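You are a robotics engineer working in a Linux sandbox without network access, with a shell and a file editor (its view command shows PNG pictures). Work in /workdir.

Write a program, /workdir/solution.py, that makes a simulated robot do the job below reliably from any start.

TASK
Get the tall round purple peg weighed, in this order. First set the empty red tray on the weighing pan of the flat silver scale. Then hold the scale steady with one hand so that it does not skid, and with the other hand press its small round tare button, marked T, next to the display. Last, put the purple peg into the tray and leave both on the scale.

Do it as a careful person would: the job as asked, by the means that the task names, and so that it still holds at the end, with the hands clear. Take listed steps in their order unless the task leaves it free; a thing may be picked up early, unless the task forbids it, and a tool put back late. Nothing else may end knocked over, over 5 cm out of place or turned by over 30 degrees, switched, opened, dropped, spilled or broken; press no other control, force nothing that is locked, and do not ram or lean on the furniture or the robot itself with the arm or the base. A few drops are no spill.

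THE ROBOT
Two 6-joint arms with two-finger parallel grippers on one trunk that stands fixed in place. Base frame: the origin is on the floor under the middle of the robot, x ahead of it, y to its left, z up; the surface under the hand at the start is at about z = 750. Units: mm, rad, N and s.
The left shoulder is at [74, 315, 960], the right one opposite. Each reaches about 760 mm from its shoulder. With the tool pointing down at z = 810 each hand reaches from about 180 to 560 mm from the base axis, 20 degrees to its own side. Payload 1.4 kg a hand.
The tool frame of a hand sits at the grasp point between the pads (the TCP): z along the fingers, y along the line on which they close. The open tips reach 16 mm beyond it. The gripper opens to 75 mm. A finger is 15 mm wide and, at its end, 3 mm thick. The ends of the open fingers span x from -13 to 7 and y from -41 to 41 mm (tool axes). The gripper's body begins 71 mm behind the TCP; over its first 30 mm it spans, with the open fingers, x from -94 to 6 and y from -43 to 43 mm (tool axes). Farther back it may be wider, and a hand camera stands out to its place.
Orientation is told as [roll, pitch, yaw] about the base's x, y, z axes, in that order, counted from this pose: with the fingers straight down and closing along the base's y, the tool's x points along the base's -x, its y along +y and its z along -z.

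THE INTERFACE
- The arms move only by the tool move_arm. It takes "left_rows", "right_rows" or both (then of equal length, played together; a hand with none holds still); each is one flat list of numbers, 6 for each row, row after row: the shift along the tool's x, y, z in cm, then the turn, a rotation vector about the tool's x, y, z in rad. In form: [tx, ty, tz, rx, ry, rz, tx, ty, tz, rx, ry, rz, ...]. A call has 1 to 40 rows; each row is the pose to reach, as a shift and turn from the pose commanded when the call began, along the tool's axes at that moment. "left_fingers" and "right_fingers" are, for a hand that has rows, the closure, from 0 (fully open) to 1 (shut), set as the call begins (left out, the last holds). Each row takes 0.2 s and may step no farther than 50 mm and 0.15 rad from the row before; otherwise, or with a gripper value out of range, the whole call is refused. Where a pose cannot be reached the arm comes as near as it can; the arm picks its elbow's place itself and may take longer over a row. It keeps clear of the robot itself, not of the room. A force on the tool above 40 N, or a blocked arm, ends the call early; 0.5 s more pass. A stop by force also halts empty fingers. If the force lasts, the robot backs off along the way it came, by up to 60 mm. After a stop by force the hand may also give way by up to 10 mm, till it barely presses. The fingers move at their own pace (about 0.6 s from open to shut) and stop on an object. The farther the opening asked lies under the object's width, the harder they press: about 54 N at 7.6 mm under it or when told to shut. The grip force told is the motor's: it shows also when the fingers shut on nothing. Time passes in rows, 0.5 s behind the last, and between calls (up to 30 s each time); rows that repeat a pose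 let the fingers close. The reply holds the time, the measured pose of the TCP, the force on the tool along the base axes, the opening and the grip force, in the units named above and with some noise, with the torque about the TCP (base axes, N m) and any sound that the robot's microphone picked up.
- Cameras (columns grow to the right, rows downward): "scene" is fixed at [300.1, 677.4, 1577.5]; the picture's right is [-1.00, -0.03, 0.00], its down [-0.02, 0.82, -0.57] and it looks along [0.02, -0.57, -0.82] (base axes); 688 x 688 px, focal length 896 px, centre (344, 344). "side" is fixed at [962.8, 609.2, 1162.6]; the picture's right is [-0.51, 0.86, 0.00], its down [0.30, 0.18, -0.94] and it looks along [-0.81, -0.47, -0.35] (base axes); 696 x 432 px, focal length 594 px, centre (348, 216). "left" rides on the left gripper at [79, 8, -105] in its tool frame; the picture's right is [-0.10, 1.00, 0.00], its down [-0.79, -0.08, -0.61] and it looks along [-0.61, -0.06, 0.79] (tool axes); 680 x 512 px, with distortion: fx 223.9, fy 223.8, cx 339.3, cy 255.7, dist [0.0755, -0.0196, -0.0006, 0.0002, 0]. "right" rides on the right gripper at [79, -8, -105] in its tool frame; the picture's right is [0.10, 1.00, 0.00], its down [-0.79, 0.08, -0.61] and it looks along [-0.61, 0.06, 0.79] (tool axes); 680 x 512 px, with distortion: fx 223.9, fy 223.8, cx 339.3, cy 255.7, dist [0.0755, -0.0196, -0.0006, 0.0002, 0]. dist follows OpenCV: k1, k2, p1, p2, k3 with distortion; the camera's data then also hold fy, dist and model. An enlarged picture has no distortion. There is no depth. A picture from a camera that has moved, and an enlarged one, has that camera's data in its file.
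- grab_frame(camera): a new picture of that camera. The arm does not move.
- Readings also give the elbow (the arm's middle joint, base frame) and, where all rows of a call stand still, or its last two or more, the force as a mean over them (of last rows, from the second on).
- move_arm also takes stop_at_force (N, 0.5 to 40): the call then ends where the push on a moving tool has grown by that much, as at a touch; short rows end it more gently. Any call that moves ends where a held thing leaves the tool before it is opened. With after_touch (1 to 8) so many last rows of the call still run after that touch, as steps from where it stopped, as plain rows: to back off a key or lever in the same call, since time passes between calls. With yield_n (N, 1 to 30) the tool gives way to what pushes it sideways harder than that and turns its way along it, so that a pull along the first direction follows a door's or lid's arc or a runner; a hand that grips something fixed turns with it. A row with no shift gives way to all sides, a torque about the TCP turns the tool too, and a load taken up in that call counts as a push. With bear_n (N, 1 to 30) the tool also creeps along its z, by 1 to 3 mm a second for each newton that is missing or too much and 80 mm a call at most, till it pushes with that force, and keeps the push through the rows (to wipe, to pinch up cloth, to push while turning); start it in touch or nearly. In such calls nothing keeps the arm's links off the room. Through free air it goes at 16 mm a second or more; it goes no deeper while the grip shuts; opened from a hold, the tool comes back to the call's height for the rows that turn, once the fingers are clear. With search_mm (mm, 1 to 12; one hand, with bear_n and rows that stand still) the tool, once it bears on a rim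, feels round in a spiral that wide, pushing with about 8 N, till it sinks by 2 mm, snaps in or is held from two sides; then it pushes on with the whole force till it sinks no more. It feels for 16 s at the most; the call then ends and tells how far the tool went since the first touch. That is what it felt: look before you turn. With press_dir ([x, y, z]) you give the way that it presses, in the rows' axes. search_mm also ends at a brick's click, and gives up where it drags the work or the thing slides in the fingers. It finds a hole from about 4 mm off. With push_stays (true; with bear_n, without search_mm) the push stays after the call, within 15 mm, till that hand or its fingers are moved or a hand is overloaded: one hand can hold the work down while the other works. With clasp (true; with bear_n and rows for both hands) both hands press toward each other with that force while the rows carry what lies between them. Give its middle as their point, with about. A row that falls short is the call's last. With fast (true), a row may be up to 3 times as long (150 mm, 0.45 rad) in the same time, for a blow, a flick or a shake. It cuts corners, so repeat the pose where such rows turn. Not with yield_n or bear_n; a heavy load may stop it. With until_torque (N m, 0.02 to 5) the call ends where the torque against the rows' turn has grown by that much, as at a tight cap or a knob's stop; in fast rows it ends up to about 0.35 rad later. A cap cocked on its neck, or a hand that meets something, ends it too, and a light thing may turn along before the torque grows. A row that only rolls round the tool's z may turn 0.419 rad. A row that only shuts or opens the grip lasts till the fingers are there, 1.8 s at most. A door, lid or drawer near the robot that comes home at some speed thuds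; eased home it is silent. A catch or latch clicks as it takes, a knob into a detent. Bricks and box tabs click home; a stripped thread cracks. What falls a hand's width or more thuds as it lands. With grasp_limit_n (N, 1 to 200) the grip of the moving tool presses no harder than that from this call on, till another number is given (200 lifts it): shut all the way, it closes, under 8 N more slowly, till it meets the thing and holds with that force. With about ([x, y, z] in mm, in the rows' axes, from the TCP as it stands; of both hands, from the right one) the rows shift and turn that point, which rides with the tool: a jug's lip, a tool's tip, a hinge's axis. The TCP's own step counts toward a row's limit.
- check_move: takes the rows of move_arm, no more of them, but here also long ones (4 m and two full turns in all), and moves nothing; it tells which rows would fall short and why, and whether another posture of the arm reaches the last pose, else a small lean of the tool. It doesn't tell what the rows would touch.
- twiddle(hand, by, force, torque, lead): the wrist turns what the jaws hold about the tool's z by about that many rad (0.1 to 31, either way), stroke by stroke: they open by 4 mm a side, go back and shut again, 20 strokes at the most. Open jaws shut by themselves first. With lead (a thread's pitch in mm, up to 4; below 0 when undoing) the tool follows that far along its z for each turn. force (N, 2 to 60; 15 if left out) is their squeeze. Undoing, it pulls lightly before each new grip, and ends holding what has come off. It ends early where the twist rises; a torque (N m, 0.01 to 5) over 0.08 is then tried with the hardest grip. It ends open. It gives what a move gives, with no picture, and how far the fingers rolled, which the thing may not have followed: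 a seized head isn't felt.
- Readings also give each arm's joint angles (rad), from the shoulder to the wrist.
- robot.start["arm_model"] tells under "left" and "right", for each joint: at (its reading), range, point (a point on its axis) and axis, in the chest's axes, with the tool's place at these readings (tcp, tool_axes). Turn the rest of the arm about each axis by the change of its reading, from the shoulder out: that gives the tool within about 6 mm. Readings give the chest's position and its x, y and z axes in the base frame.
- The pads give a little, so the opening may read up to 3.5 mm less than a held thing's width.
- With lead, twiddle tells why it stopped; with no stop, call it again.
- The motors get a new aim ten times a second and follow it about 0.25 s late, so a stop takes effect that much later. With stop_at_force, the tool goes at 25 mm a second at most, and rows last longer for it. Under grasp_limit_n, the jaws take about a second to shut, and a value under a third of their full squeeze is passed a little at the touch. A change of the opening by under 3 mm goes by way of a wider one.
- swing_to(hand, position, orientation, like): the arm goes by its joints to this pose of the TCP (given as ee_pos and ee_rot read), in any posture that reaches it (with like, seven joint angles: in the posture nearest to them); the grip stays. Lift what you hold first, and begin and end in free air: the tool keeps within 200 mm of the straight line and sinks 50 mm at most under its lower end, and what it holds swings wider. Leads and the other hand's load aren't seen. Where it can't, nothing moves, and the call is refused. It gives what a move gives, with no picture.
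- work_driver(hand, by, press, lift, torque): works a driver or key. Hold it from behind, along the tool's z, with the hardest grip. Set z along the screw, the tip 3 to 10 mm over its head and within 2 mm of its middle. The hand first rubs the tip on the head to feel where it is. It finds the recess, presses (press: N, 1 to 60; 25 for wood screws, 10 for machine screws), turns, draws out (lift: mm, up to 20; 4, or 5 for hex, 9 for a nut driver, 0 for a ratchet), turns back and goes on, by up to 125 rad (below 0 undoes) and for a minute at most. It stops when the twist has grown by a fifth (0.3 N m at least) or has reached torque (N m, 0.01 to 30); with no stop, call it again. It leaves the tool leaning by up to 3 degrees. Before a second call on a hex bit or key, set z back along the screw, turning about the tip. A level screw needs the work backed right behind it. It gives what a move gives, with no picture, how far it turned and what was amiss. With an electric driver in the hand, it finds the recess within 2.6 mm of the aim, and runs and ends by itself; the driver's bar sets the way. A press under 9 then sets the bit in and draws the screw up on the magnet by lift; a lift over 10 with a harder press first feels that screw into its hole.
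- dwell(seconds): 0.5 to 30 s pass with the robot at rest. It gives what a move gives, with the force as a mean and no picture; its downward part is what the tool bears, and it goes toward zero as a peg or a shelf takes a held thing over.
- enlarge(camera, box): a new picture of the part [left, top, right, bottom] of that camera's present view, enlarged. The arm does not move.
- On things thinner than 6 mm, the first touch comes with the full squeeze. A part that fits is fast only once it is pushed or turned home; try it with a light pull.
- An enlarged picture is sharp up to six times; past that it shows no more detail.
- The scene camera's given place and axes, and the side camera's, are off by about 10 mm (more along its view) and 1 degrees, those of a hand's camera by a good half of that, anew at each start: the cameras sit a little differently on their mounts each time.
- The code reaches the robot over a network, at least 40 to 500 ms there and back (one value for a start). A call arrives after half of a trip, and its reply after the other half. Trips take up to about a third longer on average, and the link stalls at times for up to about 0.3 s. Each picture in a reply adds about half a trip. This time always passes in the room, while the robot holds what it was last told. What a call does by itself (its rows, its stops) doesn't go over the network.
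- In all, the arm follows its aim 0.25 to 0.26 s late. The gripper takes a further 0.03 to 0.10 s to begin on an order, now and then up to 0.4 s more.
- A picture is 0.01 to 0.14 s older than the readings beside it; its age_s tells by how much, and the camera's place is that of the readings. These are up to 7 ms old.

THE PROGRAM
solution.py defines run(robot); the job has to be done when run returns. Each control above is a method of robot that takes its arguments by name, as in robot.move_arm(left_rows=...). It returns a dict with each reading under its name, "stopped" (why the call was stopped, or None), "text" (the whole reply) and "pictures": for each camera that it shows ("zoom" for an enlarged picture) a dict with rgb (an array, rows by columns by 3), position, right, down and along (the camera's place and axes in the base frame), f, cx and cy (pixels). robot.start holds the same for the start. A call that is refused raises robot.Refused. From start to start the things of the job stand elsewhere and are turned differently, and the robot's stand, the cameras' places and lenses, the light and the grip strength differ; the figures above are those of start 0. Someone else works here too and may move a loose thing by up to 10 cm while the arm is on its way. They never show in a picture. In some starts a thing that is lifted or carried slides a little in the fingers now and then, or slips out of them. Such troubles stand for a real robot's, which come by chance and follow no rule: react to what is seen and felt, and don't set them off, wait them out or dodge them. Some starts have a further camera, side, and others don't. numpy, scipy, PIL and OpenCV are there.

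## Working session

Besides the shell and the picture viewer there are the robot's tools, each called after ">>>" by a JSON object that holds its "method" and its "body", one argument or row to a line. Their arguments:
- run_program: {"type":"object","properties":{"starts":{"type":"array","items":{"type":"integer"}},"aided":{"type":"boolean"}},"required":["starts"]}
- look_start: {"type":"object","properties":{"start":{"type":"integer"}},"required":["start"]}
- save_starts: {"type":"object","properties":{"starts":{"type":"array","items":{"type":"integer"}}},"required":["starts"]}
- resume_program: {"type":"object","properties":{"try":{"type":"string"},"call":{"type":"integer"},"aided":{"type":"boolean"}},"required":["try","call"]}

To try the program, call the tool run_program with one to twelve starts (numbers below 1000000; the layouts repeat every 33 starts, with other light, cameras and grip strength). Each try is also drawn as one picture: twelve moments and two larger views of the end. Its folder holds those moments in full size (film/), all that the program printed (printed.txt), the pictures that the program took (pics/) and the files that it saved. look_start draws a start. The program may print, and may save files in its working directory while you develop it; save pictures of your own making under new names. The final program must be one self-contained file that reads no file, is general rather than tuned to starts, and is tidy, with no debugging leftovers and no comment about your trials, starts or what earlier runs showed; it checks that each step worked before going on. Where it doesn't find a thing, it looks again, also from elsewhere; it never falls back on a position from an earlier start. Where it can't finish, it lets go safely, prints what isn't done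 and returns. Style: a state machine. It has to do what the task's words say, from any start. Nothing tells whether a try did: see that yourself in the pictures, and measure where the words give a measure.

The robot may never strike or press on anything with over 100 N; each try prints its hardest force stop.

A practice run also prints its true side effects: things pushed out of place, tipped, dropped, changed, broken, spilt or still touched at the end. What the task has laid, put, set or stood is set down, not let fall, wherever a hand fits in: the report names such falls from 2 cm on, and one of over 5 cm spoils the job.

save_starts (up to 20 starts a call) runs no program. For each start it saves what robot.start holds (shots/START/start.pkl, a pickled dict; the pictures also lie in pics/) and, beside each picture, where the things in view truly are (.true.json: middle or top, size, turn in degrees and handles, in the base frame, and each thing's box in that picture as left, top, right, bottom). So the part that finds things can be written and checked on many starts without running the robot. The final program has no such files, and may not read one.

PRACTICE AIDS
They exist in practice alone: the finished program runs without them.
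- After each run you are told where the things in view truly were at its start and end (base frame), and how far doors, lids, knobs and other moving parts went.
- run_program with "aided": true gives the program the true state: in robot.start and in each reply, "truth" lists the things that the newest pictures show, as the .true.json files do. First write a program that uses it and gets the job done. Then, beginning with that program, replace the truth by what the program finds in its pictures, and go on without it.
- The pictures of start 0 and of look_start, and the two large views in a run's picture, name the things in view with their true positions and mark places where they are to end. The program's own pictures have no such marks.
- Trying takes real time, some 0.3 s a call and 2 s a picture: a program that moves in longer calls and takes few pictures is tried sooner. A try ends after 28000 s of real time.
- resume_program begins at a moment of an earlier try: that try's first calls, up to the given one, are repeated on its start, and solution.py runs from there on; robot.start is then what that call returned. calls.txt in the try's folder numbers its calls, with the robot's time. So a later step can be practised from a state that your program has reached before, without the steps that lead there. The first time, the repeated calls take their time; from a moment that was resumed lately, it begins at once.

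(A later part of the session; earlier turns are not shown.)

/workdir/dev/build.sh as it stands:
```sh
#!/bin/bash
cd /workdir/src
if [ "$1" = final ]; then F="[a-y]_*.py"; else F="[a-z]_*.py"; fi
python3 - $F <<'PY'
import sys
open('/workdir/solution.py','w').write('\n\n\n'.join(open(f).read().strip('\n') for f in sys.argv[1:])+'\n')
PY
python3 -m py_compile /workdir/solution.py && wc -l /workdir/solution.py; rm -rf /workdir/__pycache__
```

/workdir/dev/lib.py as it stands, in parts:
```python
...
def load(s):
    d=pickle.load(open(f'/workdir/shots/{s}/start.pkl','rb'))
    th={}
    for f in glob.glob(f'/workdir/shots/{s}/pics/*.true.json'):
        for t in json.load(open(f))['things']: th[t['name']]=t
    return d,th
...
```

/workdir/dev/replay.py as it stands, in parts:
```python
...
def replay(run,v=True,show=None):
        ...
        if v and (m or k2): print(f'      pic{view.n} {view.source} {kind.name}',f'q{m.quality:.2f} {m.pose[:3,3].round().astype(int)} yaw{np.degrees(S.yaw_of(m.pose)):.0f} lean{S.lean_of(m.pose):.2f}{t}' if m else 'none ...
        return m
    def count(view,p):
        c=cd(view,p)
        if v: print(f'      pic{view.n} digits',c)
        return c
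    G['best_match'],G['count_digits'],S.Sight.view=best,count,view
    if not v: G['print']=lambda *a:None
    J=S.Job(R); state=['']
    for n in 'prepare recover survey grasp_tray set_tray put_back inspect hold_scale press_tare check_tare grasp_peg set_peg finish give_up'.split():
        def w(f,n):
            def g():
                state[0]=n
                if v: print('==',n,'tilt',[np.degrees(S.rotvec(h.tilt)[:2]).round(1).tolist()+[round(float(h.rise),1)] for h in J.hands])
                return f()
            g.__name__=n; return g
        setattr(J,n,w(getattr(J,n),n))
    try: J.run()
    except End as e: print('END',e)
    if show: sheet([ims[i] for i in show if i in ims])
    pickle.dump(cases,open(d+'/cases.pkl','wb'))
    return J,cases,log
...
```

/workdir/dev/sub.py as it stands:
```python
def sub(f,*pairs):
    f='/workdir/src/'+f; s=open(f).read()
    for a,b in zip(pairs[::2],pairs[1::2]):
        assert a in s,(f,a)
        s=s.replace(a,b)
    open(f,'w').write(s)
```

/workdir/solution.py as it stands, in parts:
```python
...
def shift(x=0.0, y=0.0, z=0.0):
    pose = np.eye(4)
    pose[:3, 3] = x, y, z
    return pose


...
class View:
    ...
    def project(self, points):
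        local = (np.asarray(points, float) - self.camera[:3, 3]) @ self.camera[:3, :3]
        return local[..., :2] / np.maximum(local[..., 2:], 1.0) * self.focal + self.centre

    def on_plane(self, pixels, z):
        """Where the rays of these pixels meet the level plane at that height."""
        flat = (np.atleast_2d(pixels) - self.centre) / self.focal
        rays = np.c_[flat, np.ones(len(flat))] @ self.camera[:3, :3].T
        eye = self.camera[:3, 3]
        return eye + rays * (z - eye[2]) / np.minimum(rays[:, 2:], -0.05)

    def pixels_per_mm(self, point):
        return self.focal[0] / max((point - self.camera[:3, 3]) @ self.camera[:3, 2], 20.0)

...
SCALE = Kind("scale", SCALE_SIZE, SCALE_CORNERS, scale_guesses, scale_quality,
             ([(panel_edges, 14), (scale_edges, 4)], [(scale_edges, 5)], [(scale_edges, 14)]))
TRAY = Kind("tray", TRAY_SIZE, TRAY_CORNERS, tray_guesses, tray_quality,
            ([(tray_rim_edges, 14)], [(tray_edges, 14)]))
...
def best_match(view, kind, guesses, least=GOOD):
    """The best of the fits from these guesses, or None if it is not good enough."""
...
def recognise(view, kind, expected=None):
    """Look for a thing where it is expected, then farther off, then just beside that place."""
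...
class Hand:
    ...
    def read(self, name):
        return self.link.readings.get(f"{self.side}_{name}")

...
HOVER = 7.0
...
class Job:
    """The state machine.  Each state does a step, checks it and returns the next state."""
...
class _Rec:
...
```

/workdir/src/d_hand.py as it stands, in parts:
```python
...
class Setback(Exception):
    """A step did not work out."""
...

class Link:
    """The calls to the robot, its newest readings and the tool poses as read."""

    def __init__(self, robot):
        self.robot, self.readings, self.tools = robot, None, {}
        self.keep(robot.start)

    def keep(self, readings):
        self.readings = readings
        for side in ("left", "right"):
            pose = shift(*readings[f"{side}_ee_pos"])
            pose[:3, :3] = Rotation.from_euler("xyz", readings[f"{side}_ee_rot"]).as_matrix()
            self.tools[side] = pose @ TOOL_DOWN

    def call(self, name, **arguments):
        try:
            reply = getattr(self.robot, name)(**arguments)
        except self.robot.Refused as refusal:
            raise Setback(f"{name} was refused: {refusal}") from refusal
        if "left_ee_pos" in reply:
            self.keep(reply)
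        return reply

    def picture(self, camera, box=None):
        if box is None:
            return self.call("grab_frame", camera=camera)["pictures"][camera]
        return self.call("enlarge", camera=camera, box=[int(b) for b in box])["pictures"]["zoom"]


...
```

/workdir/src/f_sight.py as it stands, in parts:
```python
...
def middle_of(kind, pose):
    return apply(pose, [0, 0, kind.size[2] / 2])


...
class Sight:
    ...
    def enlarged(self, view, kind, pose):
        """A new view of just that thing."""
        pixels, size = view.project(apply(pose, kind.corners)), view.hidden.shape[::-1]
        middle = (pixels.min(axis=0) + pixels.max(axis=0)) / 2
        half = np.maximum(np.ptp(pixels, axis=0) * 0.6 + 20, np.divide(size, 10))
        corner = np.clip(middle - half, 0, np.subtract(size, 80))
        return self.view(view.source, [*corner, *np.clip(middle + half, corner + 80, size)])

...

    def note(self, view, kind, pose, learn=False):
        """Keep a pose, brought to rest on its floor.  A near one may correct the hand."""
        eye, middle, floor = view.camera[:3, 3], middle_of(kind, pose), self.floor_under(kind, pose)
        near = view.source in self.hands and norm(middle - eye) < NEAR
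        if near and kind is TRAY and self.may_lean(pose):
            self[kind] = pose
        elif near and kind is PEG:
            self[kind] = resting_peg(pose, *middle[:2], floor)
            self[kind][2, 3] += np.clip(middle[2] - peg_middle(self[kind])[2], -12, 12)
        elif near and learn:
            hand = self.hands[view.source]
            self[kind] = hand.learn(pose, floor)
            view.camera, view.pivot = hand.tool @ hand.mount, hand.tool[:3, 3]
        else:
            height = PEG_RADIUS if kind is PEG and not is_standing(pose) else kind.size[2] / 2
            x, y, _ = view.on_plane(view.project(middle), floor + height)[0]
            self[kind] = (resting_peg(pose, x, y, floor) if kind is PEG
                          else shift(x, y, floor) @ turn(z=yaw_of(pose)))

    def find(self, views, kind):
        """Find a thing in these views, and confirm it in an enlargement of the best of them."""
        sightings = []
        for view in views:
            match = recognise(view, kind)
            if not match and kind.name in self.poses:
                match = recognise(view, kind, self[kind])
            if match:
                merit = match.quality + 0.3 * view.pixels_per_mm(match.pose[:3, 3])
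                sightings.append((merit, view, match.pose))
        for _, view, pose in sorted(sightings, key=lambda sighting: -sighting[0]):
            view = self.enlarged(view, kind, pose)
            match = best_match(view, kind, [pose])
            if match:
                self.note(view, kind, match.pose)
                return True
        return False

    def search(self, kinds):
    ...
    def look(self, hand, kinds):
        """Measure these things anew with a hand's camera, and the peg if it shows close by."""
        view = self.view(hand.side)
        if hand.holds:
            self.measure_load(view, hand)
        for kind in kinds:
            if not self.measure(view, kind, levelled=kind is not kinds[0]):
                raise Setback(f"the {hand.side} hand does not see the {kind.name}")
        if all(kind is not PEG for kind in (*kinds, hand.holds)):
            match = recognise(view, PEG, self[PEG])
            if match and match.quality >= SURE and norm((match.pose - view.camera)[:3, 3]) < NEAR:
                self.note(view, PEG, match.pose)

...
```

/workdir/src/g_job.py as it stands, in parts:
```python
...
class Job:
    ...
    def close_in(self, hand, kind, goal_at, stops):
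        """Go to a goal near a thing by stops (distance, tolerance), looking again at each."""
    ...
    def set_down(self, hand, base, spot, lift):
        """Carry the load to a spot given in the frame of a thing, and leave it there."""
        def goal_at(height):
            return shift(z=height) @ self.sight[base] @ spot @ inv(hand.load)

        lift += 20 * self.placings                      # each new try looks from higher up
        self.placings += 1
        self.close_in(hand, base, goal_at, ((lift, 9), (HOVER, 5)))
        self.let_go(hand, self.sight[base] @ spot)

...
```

```bash
cd /workdir/dev; python3 - <<'E'
from sub import sub
sub('f_sight.py',
'''    def note(self, view, kind, pose, learn=False):
        """Keep a pose, brought to rest on its floor.  A near one may correct the hand."""
''','''    def note(self, view, kind, pose, learn=False, others=()):
        """Keep a pose, brought to rest on its floor.

        A near one may correct the hand; a far one is averaged with the other sightings."""
''',
'''            x, y, _ = view.on_plane(view.project(middle), floor + height)[0]
''','''            places = np.vstack([v.on_plane(v.project(middle_of(kind, p)), floor + height)
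                                for v, p in [(view, pose), *others]])
            x, y, _ = places[norm(places - places[0], axis=1) < 80].mean(axis=0)
''',
'''        sightings = []
        for view in views:
            match = recognise(view, kind)
            if not match and kind.name in self.poses:
                match = recognise(view, kind, self[kind])
            if match:
                merit = match.quality + 0.3 * view.pixels_per_mm(match.pose[:3, 3])
                sightings.append((merit, view, match.pose))
        for _, view, pose in sorted(sightings, key=lambda sighting: -sighting[0]):
            view = self.enlarged(view, kind, pose)
            match = best_match(view, kind, [pose])
            if match:
                self.note(view, kind, match.pose)
                return True
        return False
''','''        sightings, merits = [], {}
        for view in views:
            match = recognise(view, kind)
            if not match and kind.name in self.poses:
                match = recognise(view, kind, self[kind])
            if match:
                sightings.append((view, match.pose))
                merits[view] = match.quality + 0.3 * view.pixels_per_mm(match.pose[:3, 3])
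        sightings.sort(key=lambda sighting: merits[sighting[0]])
        while sightings:
            view, pose = sightings.pop()
            view = self.enlarged(view, kind, pose)
            match = best_match(view, kind, [pose])
            if match:
                self.note(view, kind, match.pose, others=sightings)
                return True
        return False
''')
E
cat > offset_tail.py <<'E'


# ---- tray-off-centre injection (practice only)
def run(robot):
    rec=_Rec(robot); J=Job(rec)
    rng=np.random.default_rng(int(abs(robot.start['left_ee_pos'][0]*10+robot.start['right_ee_pos'][1]*1000)))
    off=[(30,5),(-30,0),(0,30),(22,22),(-25,20)][rng.integers(5)]; st={'off':True,'blind':True}
    sd=J.set_down; on=J.sight.tray_is_on_pan
    def set_down(hand,base,spot,lift):
        if base is SCALE and st['blind']: spot=shift(*off)@spot
        sd(hand,base,spot,lift)
        if base is TRAY and st['blind']: st['blind']=False; print('INJECTED off-centre tray',off)
    J.set_down=set_down; J.sight.tray_is_on_pan=lambda: st['blind'] or on()
    try: J.run()
    except Exception: print(_tb.format_exc()[-700:])
    print('calls',len(rec.log),'cpu',round(_time.process_time()))
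    _pickle.dump(rec.log,open('log.pkl','wb'))
E
cd ..; dev/build.sh; cat dev/offset_tail.py >> solution.py; python3 -m py_compile solution.py; rm -rf __pycache__
```

```text
1548 /workdir/solution.py
```

>>> {"method": "run_program", "body": {
  "starts": [2,7,12,20],
  "aided": true
}}

```text
start 2: the program ran to its end; ended at 180 s after 118 calls; force stops 0; side effects: none; picture: runs/019_start2/film.png
truly, at the start (base frame, mm): sorting tray middle [376.0, 301.0, 764.0], turned -102.0 degrees; bench scale pan top [505.0, 67.0, 768.0], turned -64.0 degrees; bench scale middle [489.0, 59.0, 759.0], turned -64.0 degrees; bench scale tare button middle [436.0, -28.0, 769.0], slid to -0.0 (shut 0.0, open 2.0); thick peg middle [382.0, -182.0, 785.0], turned 41.0 degrees; cube middle [346.0, -363.0, 762.0], turned -26.0 degrees
truly, at the end (base frame, mm): sorting tray middle [505.0, 70.0, 782.0], turned -63.0 degrees; bench scale pan top [505.0, 67.0, 768.0], turned -64.0 degrees; bench scale middle [489.0, 59.0, 759.0], turned -64.0 degrees; bench scale tare button middle [436.0, -29.0, 769.0], slid to -0.0 (shut 0.0, open 2.0); thick peg middle [513.0, 78.0, 807.0], turned 42.0 degrees; cube middle [346.0, -363.0, 762.0], turned -26.0 degrees; cube middle [275.0, -461.0, 762.0], turned -82.0 degrees; cube middle [395.0, -483.0, 797.0], turned -44.0 degrees; plain wooden block middle [395.0, -477.0, 767.0], turned -63.0 degrees; cube middle [316.0, -518.0, 762.0], turned -64.0 degrees; cube middle [401.0, -569.0, 787.0], turned -56.0 degrees; cube middle [366.0, -571.0, 762.0], turned -90.0 degrees; cube middle [400.0, -570.0, 762.0], turned -60.0 degrees; cube middle [521.0, -493.0, 762.0], turned -28.0 degrees; cube middle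 [257.0, -612.0, 762.0], turned -105.0 degrees; plain wooden block middle [512.0, -552.0, 767.0], turned -61.0 degrees
truly, parts that move: bench scale tare button slides from 0 (shut) to 2 (open) mm: -0 at the start, -0 to 2 on the way, -0 at the end; dial turns from 0 (shut) to 355 (open) degrees: 0 at the start, 0 to 0 on the way, 0 at the end
INJECTED off-centre tray (-30, 0)
Done: the peg is in the tray on the tared scale.
calls 119 cpu 9

start 7: the program ran to its end; ended at 207 s after 143 calls; force stops 0; side effects: none; picture: runs/019_start7/film.png
truly, at the start (base frame, mm): sorting tray middle [396.0, 166.0, 764.0], turned 174.0 degrees; bench scale pan top [344.0, -21.0, 768.0], turned -96.0 degrees; bench scale middle [326.0, -19.0, 759.0], turned -96.0 degrees; bench scale tare button middle [235.0, -65.0, 769.0], slid to -0.0 (shut 0.0, open 2.0); thick peg middle [383.0, -179.0, 785.0], turned -5.0 degrees; cube middle [296.0, -413.0, 762.0], turned -26.0 degrees
truly, at the end (base frame, mm): sorting tray middle [340.0, -26.0, 782.0], turned 84.0 degrees; bench scale pan top [344.0, -21.0, 768.0], turned -96.0 degrees; bench scale middle [326.0, -19.0, 759.0], turned -96.0 degrees; bench scale tare button middle [235.0, -65.0, 769.0], slid to -0.0 (shut 0.0, open 2.0); thick peg middle [345.0, -21.0, 807.0], turned -5.0 degrees; cube middle [296.0, -413.0, 762.0], turned -26.0 degrees; cube middle [345.0, -533.0, 797.0], turned -44.0 degrees; cube middle [225.0, -511.0, 762.0], turned -82.0 degrees; plain wooden block middle [345.0, -527.0, 767.0], turned -63.0 degrees; cube middle [266.0, -568.0, 762.0], turned -64.0 degrees; dial middle [270.0, 620.0, 798.0], turned to 0.0 degrees (shut 0.0, open 355.0); cube middle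 [471.0, -543.0, 762.0], turned -28.0 degrees; cube middle [351.0, -619.0, 787.0], turned -56.0 degrees; kitchen timer middle [270.0, 620.0, 767.0], turned -80.0 degrees; cube middle [316.0, -621.0, 762.0], turned -90.0 degrees; cube middle [350.0, -620.0, 762.0], turned -60.0 degrees
truly, parts that move: bench scale tare button slides from 0 (shut) to 2 (open) mm: -0 at the start, -0 to 2 on the way, -0 at the end; dial turns from 0 (shut) to 355 (open) degrees: 0 at the start, 0 to 0 on the way, 0 at the end; small spray bottle trigger turns from 0 (shut) to 20 (open) degrees: -0 at the start, -0 to -0 on the way, -0 at the end
INJECTED off-centre tray (22, 22)
set_tray: the left hand does not see the scale
set_tray: the left hand does not see the scale
Done: the peg is in the tray on the tared scale.
calls 144 cpu 15

start 12: the program ran to its end; ended at 175 s after 120 calls; force stops 0; side effects: none; picture: runs/019_start12/film.png
truly, at the start (base frame, mm): sorting tray middle [404.0, 274.0, 764.0], turned 47.0 degrees; bench scale pan top [369.0, -35.0, 768.0], turned -50.0 degrees; bench scale middle [355.0, -47.0, 759.0], turned -50.0 degrees; bench scale tare button middle [325.0, -145.0, 769.0], slid to -0.0 (shut 0.0, open 2.0); thick peg middle [361.0, -235.0, 785.0], turned -155.0 degrees; cube middle [296.0, -313.0, 762.0], turned -26.0 degrees; dial middle [270.0, 720.0, 798.0], turned to 0.0 degrees (shut 0.0, open 355.0); cube middle [345.0, -433.0, 797.0], turned -44.0 degrees; cube middle [225.0, -411.0, 762.0], turned -82.0 degrees; kitchen timer middle [270.0, 720.0, 767.0], turned -80.0 degrees; plain wooden block middle [345.0, -427.0, 767.0], turned -63.0 degrees; cube middle [266.0, -468.0, 762.0], turned -64.0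 degrees; cube middle [471.0, -443.0, 762.0], turned -28.0 degrees; cube middle [351.0, -519.0, 787.0], turned -56.0 degrees; sponge middle [590.0, 560.0, 766.0]; cube middle [316.0, -521.0, 762.0], turned -90.0 degrees
truly, at the end (base frame, mm): sorting tray middle [370.0, -35.0, 782.0], turned -50.0 degrees; bench scale pan top [369.0, -35.0, 768.0], turned -50.0 degrees; bench scale middle [355.0, -47.0, 759.0], turned -50.0 degrees; bench scale tare button middle [325.0, -145.0, 769.0], slid to -0.0 (shut 0.0, open 2.0); thick peg middle [371.0, -35.0, 807.0], turned -158.0 degrees; cube middle [296.0, -313.0, 762.0], turned -26.0 degrees; cube middle [345.0, -433.0, 797.0], turned -44.0 degrees; plain wooden block middle [345.0, -427.0, 767.0], turned -63.0 degrees; cube middle [225.0, -411.0, 762.0], turned -82.0 degrees; cube middle [266.0, -468.0, 762.0], turned -64.0 degrees; cube middle [351.0, -519.0, 787.0], turned -56.0 degrees; cube middle [316.0, -521.0, 762.0], turned -90.0 degrees; cube middle [350.0, -520.0, 762.0], turned -60.0 degrees; cube middle [471.0, -443.0, 762.0], turned -28.0 degrees; plain wooden block middle [462.0, -502.0, 767.0], turned -61.0 degrees; white cylinder cap middle [415.0, -611.0, 977.0], turned -70.0 degrees
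truly, parts that move: bench scale tare button slides from 0 (shut) to 2 (open) mm: -0 at the start, -0 to 2 on the way, -0 at the end; dial turns from 0 (shut) to 355 (open) degrees: 0 at the start, 0 to 0 on the way, 0 at the end
INJECTED off-centre tray (-25, 20)
Done: the peg is in the tray on the tared scale.
calls 121 cpu 8

start 20: the program ran to its end; ended at 246 s after 162 calls; force stops 0; side effects: none; picture: runs/019_start20/film.png
truly, at the start (base frame, mm): sorting tray middle [406.0, 258.0, 764.0], turned -140.0 degrees; bench scale pan top [315.0, -18.0, 768.0], turned -112.0 degrees; bench scale middle [298.0, -11.0, 759.0], turned -112.0 degrees; bench scale tare button middle [198.0, -29.0, 769.0], slid to -0.0 (shut 0.0, open 2.0); thick peg middle [308.0, -247.0, 785.0], turned -52.0 degrees; cube middle [296.0, -363.0, 762.0], turned -26.0 degrees
truly, at the end (base frame, mm): sorting tray middle [316.0, -13.0, 782.0], turned 61.0 degrees; bench scale pan top [315.0, -18.0, 768.0], turned -112.0 degrees; bench scale middle [298.0, -11.0, 759.0], turned -112.0 degrees; bench scale tare button middle [198.0, -29.0, 769.0], slid to -0.0 (shut 0.0, open 2.0); thick peg middle [314.0, -15.0, 807.0], turned -56.0 degrees; cube middle [296.0, -363.0, 762.0], turned -26.0 degrees; cube middle [345.0, -483.0, 797.0], turned -44.0 degrees; plain wooden block middle [345.0, -477.0, 767.0], turned -63.0 degrees; cube middle [225.0, -460.0, 762.0], turned -82.0 degrees; cube middle [267.0, -518.0, 762.0], turned -63.0 degrees; cube middle [351.0, -569.0, 787.0], turned -56.0 degrees; cube middle [471.0, -493.0, 762.0], turned -28.0 degrees; cube middle [316.0, -571.0, 762.0], turned -90.0 degrees; cube middle [350.0, -570.0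, 762.0], turned -60.0 degrees; plain wooden block middle [462.0, -552.0, 767.0], turned -61.0 degrees; white cylinder cap middle [415.0, -661.0, 977.0], turned -70.0 degrees
truly, parts that move: bench scale tare button slides from 0 (shut) to 2 (open) mm: -0 at the start, -0 to 2 on the way, -0 at the end; dial turns from 0 (shut) to 355 (open) degrees: 0 at the start, 0 to 0 on the way, 0 at the end
INJECTED off-centre tray (-30, 0)
set_tray: the left hand does not see the scale
set_tray: the left hand does not see the scale
set_tray: the left hand does not see the scale
Done: the peg is in the tray on the tared scale.
calls 163 cpu 23
```

```bash
cd /workdir/dev; for s in 7 20; do python3 replay.py 019_start$s > /tmp/r$s.txt 2>&1; tail -3 /tmp/r$s.txt; done; grep -n "def run" -A3 ../runs/019_start7/solution.py | head; python3 - <<'E'
import pickle
for s in (7,20):
    log=pickle.load(open(f'/workdir/runs/019_start{s}/log.pkl','rb'))
    print(s,[(i,k.get('camera') or n[0]) for i,(n,k,r) in enumerate(log) if i>85])
E
```

```text
== set_tray tilt [[1.4, -0.5, 1.0], [0.0, 0.0, 0.0]]
 24 34s l n20 d[  75 -173  -21]  -> [307 -45 819] F[-1  4  0] w2.0 
END diverged at 25: move_arm vs grab_frame
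 24 35s l n17 d[153 -40 -34]  -> [343  90 816] F[ 2 -2 -2] w2.1 
 25 39s l n17 d[ -6 -87 -12]  -> [294  19 820] F[-2  3  0] w2.1 
END diverged at 26: move_arm vs grab_frame
1213:    def run(self):
1214-        state, visits = self.prepare, Counter()
1215-        while state is not None:
1216-            visits[state] += 1
--
1519:def run(robot):
1520-    Job(robot).run()
1521-
1522-
--
7 [(86, 'm'), (87, 'm'), (88, 'm'), (89, 'm'), (90, 'm'), (91, 'right'), (92, 'm'), (93, 'm'), (94, 'm'), (95, 'm'), (96, 'left'), (97, 'm'), (98, 'left'), (99, 'm'), (100, 'left'), (101, 'm'), (102, 'm'), (103, 'm'), (104, 'm'), (105, 'left'), (106, 'm'), (107, 'left'), (108, 'm'), (109, 'left'), (110, 'left'), (111, 'right'), (112, 'scene'), (113, 'side'), (114, 'scene'), (115, 'left'), (116, 'm'), (117, 'left'), (118, 'm'), (119, 'left'), (120, 'm'), (121, 'left'), (122, 'left'), (123, 'right'), (124, 'scene'), (125, 'side'), (126, 'scene'), (127, 'left'), (128, 'm'), (129, 'left'), (130, 'm'), (131, 'left'), (132, 'm'), (133, 'left'), (134, 'm'), (135, 'm'), (136, 'm'), (137, 'm'), (138, 'm'), (139, 'm'), (140, 'left'), (141, 'left'), (142, 'left'), (143, 'm')]
20 [(86, 'm'), (87, 'right'), (88, 'm'), (89, 'right'), (90, 'm'), (91, 'm'), (92, 'm'), (93, 'm'), (94, 'm'), (95, 'right'), (96, 'm'), (97, 'm'), (98, 'm'), (99, 'm'), (100, 'left'), (101, 'm'), (102, 'left'), (103, 'm'), (104, 'left'), (105, 'm'), (106, 'm'), (107, 'm'), (108, 'left'), (109, 'm'), (110, 'left'), (111, 'left'), (112, 'right'), (113, 'scene'), (114, 'side'), (115, 'scene'), (116, 'left'), (117, 'm'), (118, 'left'), (119, 'm'), (120, 'left'), (121, 'm'), (122, 'left'), (123, 'left'), (124, 'right'), (125, 'scene'), (126, 'side'), (127, 'scene'), (128, 'left'), (129, 'm'), (130, 'left'), (131, 'm'), (132, 'left'),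 (133, 'm'), (134, 'left'), (135, 'm'), (136, 'left'), (137, 'left'), (138, 'right'), (139, 'scene'), (140, 'side'), (141, 'scene'), (142, 'side'), (143, 'left'), (144, 'm'), (145, 'left'), (146, 'm'), (147, 'left'), (148, 'm'), (149, 'm'), (150, 'left'), (151, 'm'), (152, 'left'), (153, 'm'), (154, 'm'), (155, 'm'), (156, 'm'), (157, 'm'), (158, 'm'), (159, 'left'), (160, 'left'), (161, 'left'), (162, 'm')]
```

```bash
cd /workdir/dev; python3 - <<'E'
s=open('replay.py').read()
s=s.replace("    J=S.Job(R); state=['']\n","""    J=S.Job(R); state=['']
    if 'INJECTED off-centre' in open(d+'/solution.py').read():
        class Got(BaseException): pass
        def stop(): raise Got
        J.run=stop; G['Job']=lambda r:J; G['_Rec']=lambda r:r
        try: G['run'](R)
        except Got: del J.run
""")
open('replay.py','w').write(s)
E
python3 replay.py 019_start7 "[107,109,117,121,129,133]" > /tmp/r7.txt 2>&1; cp m.png m7.png; python3 replay.py 019_start20 "[108,110,118,120,122,130,134,136]" > /tmp/r20.txt 2>&1; python3 -c "
import cv2,numpy as np
cv2.imwrite('m.png',np.vstack([cv2.imread('m7.png'),cv2.imread('m.png')]))"; for s in 7 20; do awk '/INJECTED/{f=1} f' /tmp/r$s.txt | grep -v "scene\|side\|right " | cut -c1-150 | sed -n 1,62p; echo; done
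```

```text
INJECTED off-centre tray (22, 22)
== inspect tilt [[0.6, -1.6, -6.9], [-1.0, 1.7, -0.5]]
 89 134s r n6 d[ 43  42 -32]  -> [295 -16 902] F[-3 -2 -1] w58.5 
 90 135s r n3 d[0 0 0] {'right_fingers': 0.0} -> [296 -16 902] F[-5 -4 -1] w74.9 
== grasp_tray tilt [[0.6, -1.6, -6.9], [-2.5, 1.5, 1.0]]
 92 139s r n13 d[ -20 -314  -63]  -> [ 298 -330  949] F[ 0  1 -2] w74.9 
 93 143s l n12 d[ -29 -282   75]  -> [338  50 900] F[-2  4 -1] w74.9 
 94 144s l n3 d[0 0 0] {'left_fingers': 0.44} -> [338  50 899] F[-4  3  0] w42.1 
 95 146s l n2 d[ -6   3 -10]  -> [340  52 901] F[ 0  0 -2] w42.1 
      pic96 left tray q1.00 [371 -51 764] yaw86 lean0.03
      pic96 left peg q1.00 [378 -43 770] yaw3 lean0.01
 97 148s l n5 d[ -4 -12  81]  -> [367  29 835] F[-3  2  1] w42.1 
      pic98 left tray q0.99 [371 -49 768] yaw85 lean0.00
      pic98 left peg q1.00 [375 -44 772] yaw2 lean0.02
 99 152s l n3 d[ 1  2 46] {'stop_at_force': 18} -> [377  24 792] F[-4  2  1] w42.1 
      pic100 left tray q1.00 [371 -49 768] yaw86 lean0.00
      pic100 left peg q1.00 [374 -43 772] yaw-2 lean0.01
101 154s l n3 d[0 0 0] {'left_fingers': 1.0} -> [379  23 792] F[-3  2  2] w2.3 
102 155s l n3 d[0 0 0] {'left_fingers': 1.0} -> [379  23 793] F[-2  2  1] w2.3 
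103 156s l n3 d[-10  -6 -35]  -> [374  28 815] F[ 0  1 -3] w2.0 
104 158s l n2 d[-10  -7  -3]  -> [380  21 821] F[ 0  0 -3] w2.0 
      pic105 left tray q0.96 [ 12 -69  34] yaw93 lean2.82 LOAD [ 11.8 -68.9  33.7]
== set_tray tilt [[2.2, -0.7, -0.2], [-2.5, 1.5, 1.0]]
106 160s l n4 d[ 36  41 -15]  -> [346  60 820] F[ 3 -3 -1] w2.0 
      pic107 left tray q0.95 [ 12 -69  34] yaw93 lean2.82 LOAD [ 11.8 -68.8  33.8]
      pic107 left scale q0.87 [330 -18 755] yaw-94 lean0.04
      pic107 left peg q1.00 [343  -6 793] yaw5 lean0.01
108 162s l n2 d[ -4 -12  -2]  -> [353  51 831] F[-4  3  0] w2.0 
      pic109 left tray q0.96 [ 12 -69  34] yaw93 lean2.82 LOAD [ 11.8 -68.8  33.9]
set_tray: the left hand does not see the scale
== recover tilt [[0.2, -0.3, -6.9], [-2.5, 1.5, 1.0]]
== survey tilt [[0.2, -0.3, -6.9], [-2.5, 1.5, 1.0]]
      pic110 left peg q0.97 [349 -16 803] yaw9 lean0.03
      pic115 left peg q0.93 [349 -16 803] yaw15 lean0.04
== set_tray tilt [[0.2, -0.3, -6.9], [-2.5, 1.5, 1.0]]
116 169s l n3 d[  3 -19 -26]  -> [338  38 848] F[ 1  0 -3] w2.0 
      pic117 left tray q0.93 [ 12 -69  34] yaw93 lean2.82 LOAD [ 11.8 -68.9  33.9]
      pic117 left scale q0.94 [326 -25 746] yaw-95 lean0.03
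118 171s l n3 d[-5 17 16]  -> [354  50 843] F[-1  1  0] w2.0 
      pic119 left tray q0.96 [ 12 -69  34] yaw93 lean2.82 LOAD [ 11.8 -68.9  33.9]
      pic119 left scale q0.67 [332 -22 748] yaw-94 lean0.02
120 175s l n4 d[ 8  6 43] {'stop_at_force': 18} -> [359  46 801] F[ 0 -1  1] w2.0 
      pic121 left tray q0.93 [ 12 -69  34] yaw93 lean2.82 LOAD [ 11.9 -68.9  33.9]
set_tray: the left hand does not see the scale
== recover tilt [[2.5, -0.6, 1.5], [-2.5, 1.5, 1.0]]
== survey tilt [[2.5, -0.6, 1.5], [-2.5, 1.5, 1.0]]
      pic122 left peg q0.98 [354 -21 781] yaw3 lean0.03
      pic127 left peg q0.91 [354 -20 781] yaw3 lean0.03
== set_tray tilt [[2.5, -0.6, 1.5], [-2.5, 1.5, 1.0]]
128 182s l n3 d[-11 -10 -28]  -> [359  45 821] F[ 0  0 -3] w2.0 
      pic129 left tray q0.96 [ 12 -69  34] yaw93 lean2.82 LOAD [ 11.8 -68.8  33.9]
130 184s l n4 d[  1 -13 -40]  -> [348  42 859] F[ 0  0 -2] w2.0 
      pic131 left tray q0.95 [ 12 -69  34] yaw93 lean2.82 LOAD [ 11.8 -68.9  33.9]
      pic131 left scale q0.68 [328 -22 752] yaw-94 lean0.01
132 190s l n5 d[16 25 63] {'stop_at_force': 18} -> [350  48 804] F[0 0 1] w2.0 
      pic133 left tray q0.96 [ 12 -69  34] yaw93 lean2.82 LOAD [ 11.9 -68.9  33.9]
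      pic133 left scale q0.86 [328 -22 749] yaw-94 lean0.01
      pic133 left peg q1.00 [346 -19 783] yaw-4 lean0.03
134 193s l n6 d[0 0 0] {'bear_n': 2} -> [353  45 794] F[-1  0  3] w2.0 
135 194s l n3 d[0 0 0] {'left_fingers': 0.55} -> [352  45 793] F[0 0 2] w33.9 
136 196s l n4 d[ -3  -9 -69]  -> [332  55 847] F[ 0 -1 -3] w33.9 
== inspect tilt [[2.1, -0.6, 0.4], [-2.5, 1.5, 1.0]]

INJECTED off-centre tray (-30, 0)
== inspect tilt [[-1.9, 2.8, 0.3], [-0.9, -4.4, -0.1]]
 93 150s r n10 d[ 45   8 -30]  -> [270 -15 900] F[3 4 0] w58.5 
 94 151s r n3 d[0 0 0] {'right_fingers': 0.0} -> [268 -16 900] F[ 0  0 -2] w75.0 
== grasp_tray tilt [[-1.9, 2.8, 0.3], [-1.6, -2.6, -2.1]]
 96 156s r n13 d[-143 -285  -38]  -> [ 300 -330  951] F[-4  2 -3] w75.0 
 97 160s l n17 d[  10 -425   35]  -> [298 -91 901] F[-3  7 -2] w75.0 
 98 161s l n3 d[0 0 0] {'left_fingers': 0.44} -> [298 -91 901] F[-4  7 -1] w42.0 
 99 163s l n2 d[-6  8  2]  -> [304 -88 900] F[-4  5 -2] w42.0 
      pic100 left tray q1.00 [330  -5 771] yaw-114 lean0.01
      pic100 left peg q1.00 [331  -6 771] yaw1 lean0.00
101 165s l n4 d[15  2 65]  -> [300 -76 836] F[-3  6  0] w42.0 
      pic102 left tray q1.00 [331  -7 767] yaw-114 lean0.00
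      pic102 left peg q1.00 [329  -8 771] yaw-0 lean0.01
103 168s l n3 d[ 1  0 44] {'stop_at_force': 18} -> [303 -73 797] F[0 0 2] w42.0 
      pic104 left tray q1.00 [332  -8 768] yaw-114 lean0.01
      pic104 left peg q1.00 [329  -8 772] yaw-1 lean0.02
105 171s l n3 d[0 0 0] {'left_fingers': 1.0} -> [303 -72 795] F[-2  2  1] w2.1 
106 172s l n3 d[0 0 0] {'left_fingers': 1.0} -> [303 -72 795] F[-2  1  2] w2.1 
107 174s l n4 d[ -3  -1 -44]  -> [301 -73 820] F[-1  2 -3] w2.1 
      pic108 left tray q1.00 [ 0 69 35] yaw-90 lean3.02 LOAD [ 0.4 69.2 34.8]
== set_tray tilt [[-1.9, 1.9, -1.3], [-1.6, -2.6, -2.1]]
109 176s l n3 d[ -2 -26   3]  -> [ 296 -100  826] F[-6 11 -1] w2.1 
      pic110 left tray q1.00 [ 0 69 35] yaw-90 lean3.02 LOAD [ 0.4 69.2 34.9]
set_tray: the left hand does not see the scale
== recover tilt [[-1.9, 1.9, -1.3], [-1.6, -2.6, -2.1]]
== survey tilt [[-1.9, 1.9, -1.3], [-1.6, -2.6, -2.1]]
      pic111 left peg q1.00 [316 -35 804] yaw-2 lean0.03
      pic116 left peg q1.00 [316 -35 804] yaw-2 lean0.03
== set_tray tilt [[-1.9, 1.9, -1.3], [-1.6, -2.6, -2.1]]
117 185s l n3 d[  8  -2 -27]  -> [ 283 -102  840] F[ 0  1 -4] w2.1 
      pic118 left tray q1.00 [ 0 69 35] yaw-90 lean3.02 LOAD [ 0.4 69.2 35. ]
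      pic118 left scale q0.93 [299 -23 753] yaw-113 lean0.02
      pic118 left peg q1.00 [307 -37 815] yaw-3 lean0.01
119 187s l n2 d[-3 12 -3]  -> [290 -93 848] F[-3  4 -3] w2.1 
      pic120 left tray q1.00 [ 0 69 35] yaw-90 lean3.02 LOAD [ 0.3 69.2 35. ]
      pic120 left scale q0.97 [301 -20 749] yaw-113 lean0.00
      pic120 left peg q0.82 [317 -28 818] yaw-8 lean0.02
121 191s l n4 d[ 4 -4 51] {'stop_at_force': 18} -> [290 -95 809] F[0 0 1] w2.1 
      pic122 left tray q1.00 [ 0 69 35] yaw-90 lean3.02 LOAD [ 0.2 69.2 35. ]
set_tray: the left hand does not see the scale
== recover tilt [[-0.5, 2.4, -5.4], [-1.6, -2.6, -2.1]]
== survey tilt [[-0.5, 2.4, -5.4], [-1.6, -2.6, -2.1]]
      pic123 left peg q1.00 [315 -30 782] yaw-4 lean0.03
      pic128 left peg q1.00 [315 -30 781] yaw-2 lean0.03
== set_tray tilt [[-0.5, 2.4, -5.4], [-1.6, -2.6, -2.1]]
129 199s l n3 d[ -3  -1 -33]  -> [289 -95 826] F[ 0  1 -3] w2.1 
      pic130 left tray q1.00 [ 0 69 35] yaw-90 lean3.02 LOAD [ 0.3 69.2 35. ]
131 202s l n4 d[  4  -8 -33]  -> [ 282 -104  870] F[-4  7 -2] w2.1 
      pic132 left tray q1.00 [ 0 69 35] yaw-90 lean3.02 LOAD [ 0.3 69.3 35.1]
      pic132 left scale q0.93 [300 -21 751] yaw-113 lean0.00
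      pic132 left peg q0.81 [314 -37 834] yaw-7 lean0.06
133 204s l n3 d[-6 16 -2]  -> [289 -93 864] F[ 3 -8 -2] w2.1 
      pic134 left tray q1.00 [ 0 69 35] yaw-90 lean3.02 LOAD [ 0.4 69.3 35. ]
      pic134 left scale q0.95 [302 -19 750] yaw-113 lean0.01
      pic134 left peg q0.82 [316 -27 833] yaw2 lean0.03
135 209s l n5 d[ 7 -8 66] {'stop_at_force': 18} -> [288 -96 810] F[0 0 0] w2.1 
      pic136 left tray q1.00 [ 0 69 35] yaw-90 lean3.02 LOAD [ 0.2 69.2 35. ]
set_tray: the left hand does not see the scale
== recover tilt [[-0.9, 2.6, -5.6], [-1.6, -2.6, -2.1]]
== survey tilt [[-0.9, 2.6, -5.6], [-1.6, -2.6, -2.1]]
      pic137 left peg q1.00 [313 -32 783] yaw-5 lean0.03
```

View /workdir/dev/m.png

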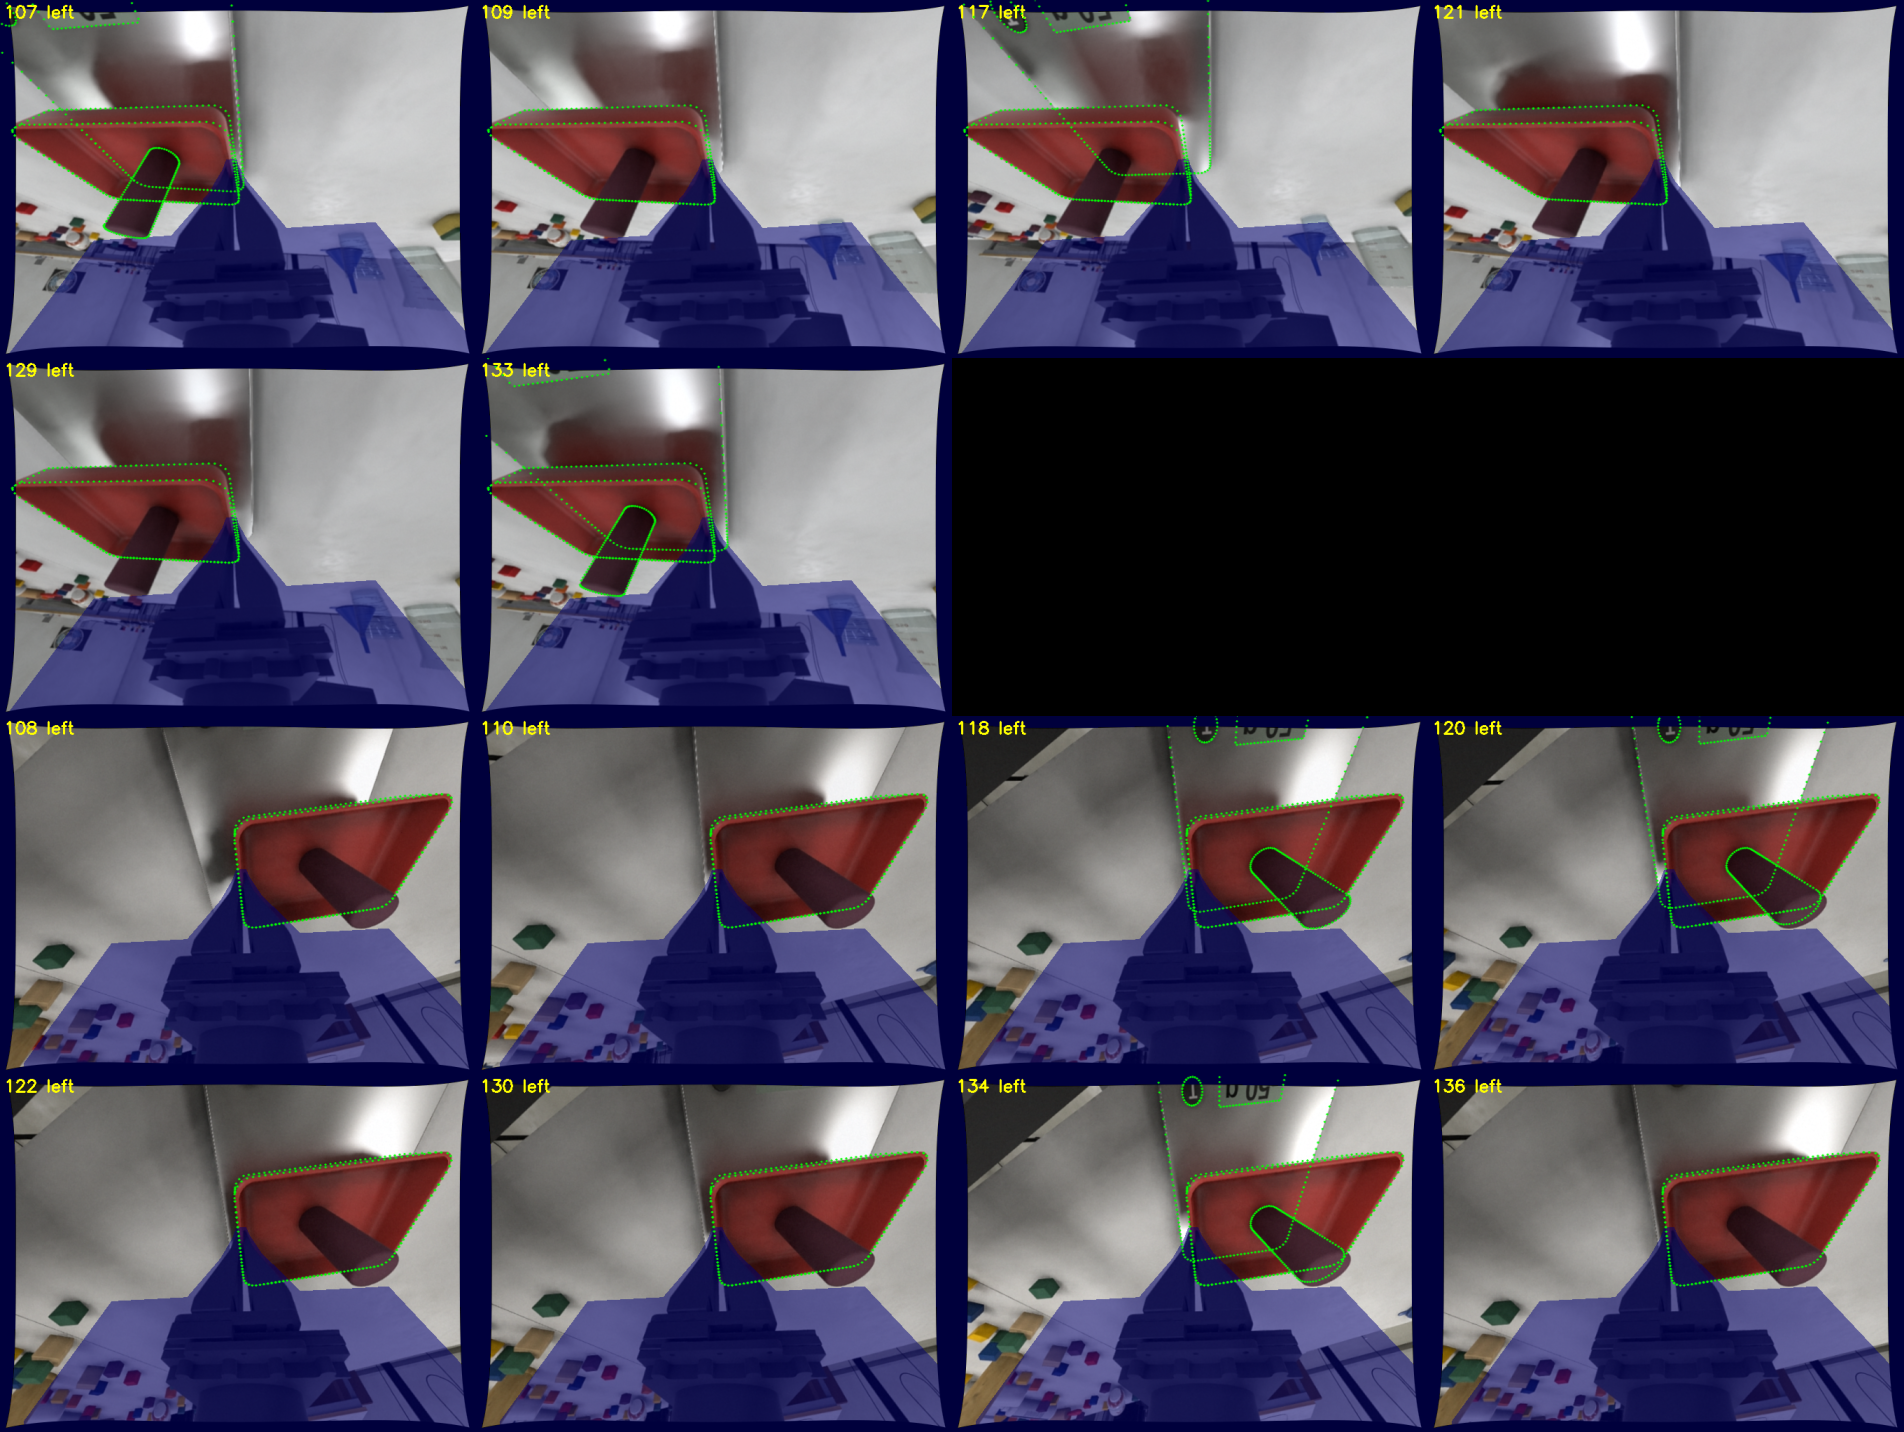

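```bash
cd /workdir/dev; python3 - <<'E'
from sub import sub
sub('d_hand.py',
'''class Link:''','''class Unseen(Setback):
    """A hand's camera does not show a thing."""


class Link:''')
sub('f_sight.py',
'''raise Setback(f"the {hand.side} hand does not see the {kind.name}")''','''raise Unseen(f"the {hand.side} hand does not see the {kind.name}")''')
sub('g_job.py',
'''        self.close_in(hand, base, goal_at, ((lift, 9), (HOVER, 5)))
''','''        self.close_in(hand, base, goal_at, [(lift, 9)])
        try:
            self.close_in(hand, base, goal_at, [(HOVER, 5)])
        except Unseen:                                  # too little of it may show from this close
            if self.placings == 1:
                raise
''')
E
cd ..; dev/build.sh final; awk 'length>100{print FNR": "length}' solution.py; grep -n -i "pickle\|open(\|truth\|inject\|traceback" solution.py; grep -n "#" solution.py | grep -v -- "-----" | cut -c1-130; md5sum solution.py; python3 -c "print([(s,s%33) for s in (216,218,226,227,208,224,200,211,205,219,203,229)])"
```

```text
1529 /workdir/solution.py
1511:        def lower_and_open():
16:STAND_FRONT, STAND_TOP = 168.0, 850.0   # the edge of the robot's own stand, over the table
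17:SCALE_SIZE = (170.0, 220.0, 18.0)       # x runs along the display, y away from its reader
22:TRAY_DRAFT = 0.12                       # how far its walls lean outward
139:# How far a pose may be off: along x, y and z, in yaw, and in tilt about x and y.
218:# Points of a model's edge and its direction there.  Unless `signed` is false the layer is
219:# higher on the edge's inner side, which in the picture is to the left of that direction.
305:# One finger, measured from its inner face: the outer edge of its front, and its back edge.
372:WORK_AREA = (60, 860, -560, 680)        # least and greatest x and y
486:# A recipe is a sequence of fits, each with its model and how far that looks for edges.
487:# Shadows run beside the scale's rim, so its first recipe lets display and button lead.
494:FAIR, GOOD, SURE = 0.58, 0.7, 0.87      # a fit confirms a pose; is believed; ends the search
570:TRAVEL_Z = 885.0                        # at this height the fingers pass over all three things
572:JOINT_LAG = np.array([5, 11, 7, 6, 5, 5]) / 1000        # how far friction holds each joint back
573:FINGER_BOX = (220, 170, 460, 350)       # the part of a hand's picture that shows its fingertips
632:        self.low[2] = max(self.low[2], 0.3)             # keeps the elbow off the full stretch
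686:        self.lag = np.zeros(6)                          # of the joints behind their command
687:        self.holds, self.load = None, None              # a Kind, and its pose in the tool frame
688:        self.aim, self.failed_aims = None, []           # tool poses
839:GRIP_HEIGHT = {"tray": 23.0, "standing": 50.0, "lying": 19.0}       # of the TCP over the floor
841:CARRY_LIFT = 28.0                       # of a tray over the pan
842:PEG_LIFT = TRAY_SIZE[2] + 14            # of the peg over the tray's floor
843:HOLD_AT = (-60.0, -86.0)                # bare housing beside the display, opposite the button
847:FIXTURES = [Box(shift(500, 0, TABLE_Z - 50), (1200, 2000, 50)),     # the table
943:        beyond = max(norm(tool[:2, 3]) - norm(tray[:2, 3]), 0)          # the near wall is preferred
1013:NEAR = 340.0                            # from this distance a hand's camera measures exactly
1144:            if kind is PEG:                             # its spin about its own axis does not show
1198:# Places of a hand as x, y (toward its own side), z and pitch.  It rests at the first.
1202:MAX_VISITS, MAX_PLACINGS = 12, 4        # to a state; with one grip
1236:    # ---- moves that the states share
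1327:        lift += 20 * self.placings                      # each new try looks from higher up
1332:        except Unseen:                                  # too little of it may show from this close
1337:    # ---- states
9b0729ab3a55f113a3e0fcd535824bba  solution.py
[(216, 18), (218, 20), (226, 28), (227, 29), (208, 10), (224, 26), (200, 2), (211, 13), (205, 7), (219, 21), (203, 5), (229, 31)]
```

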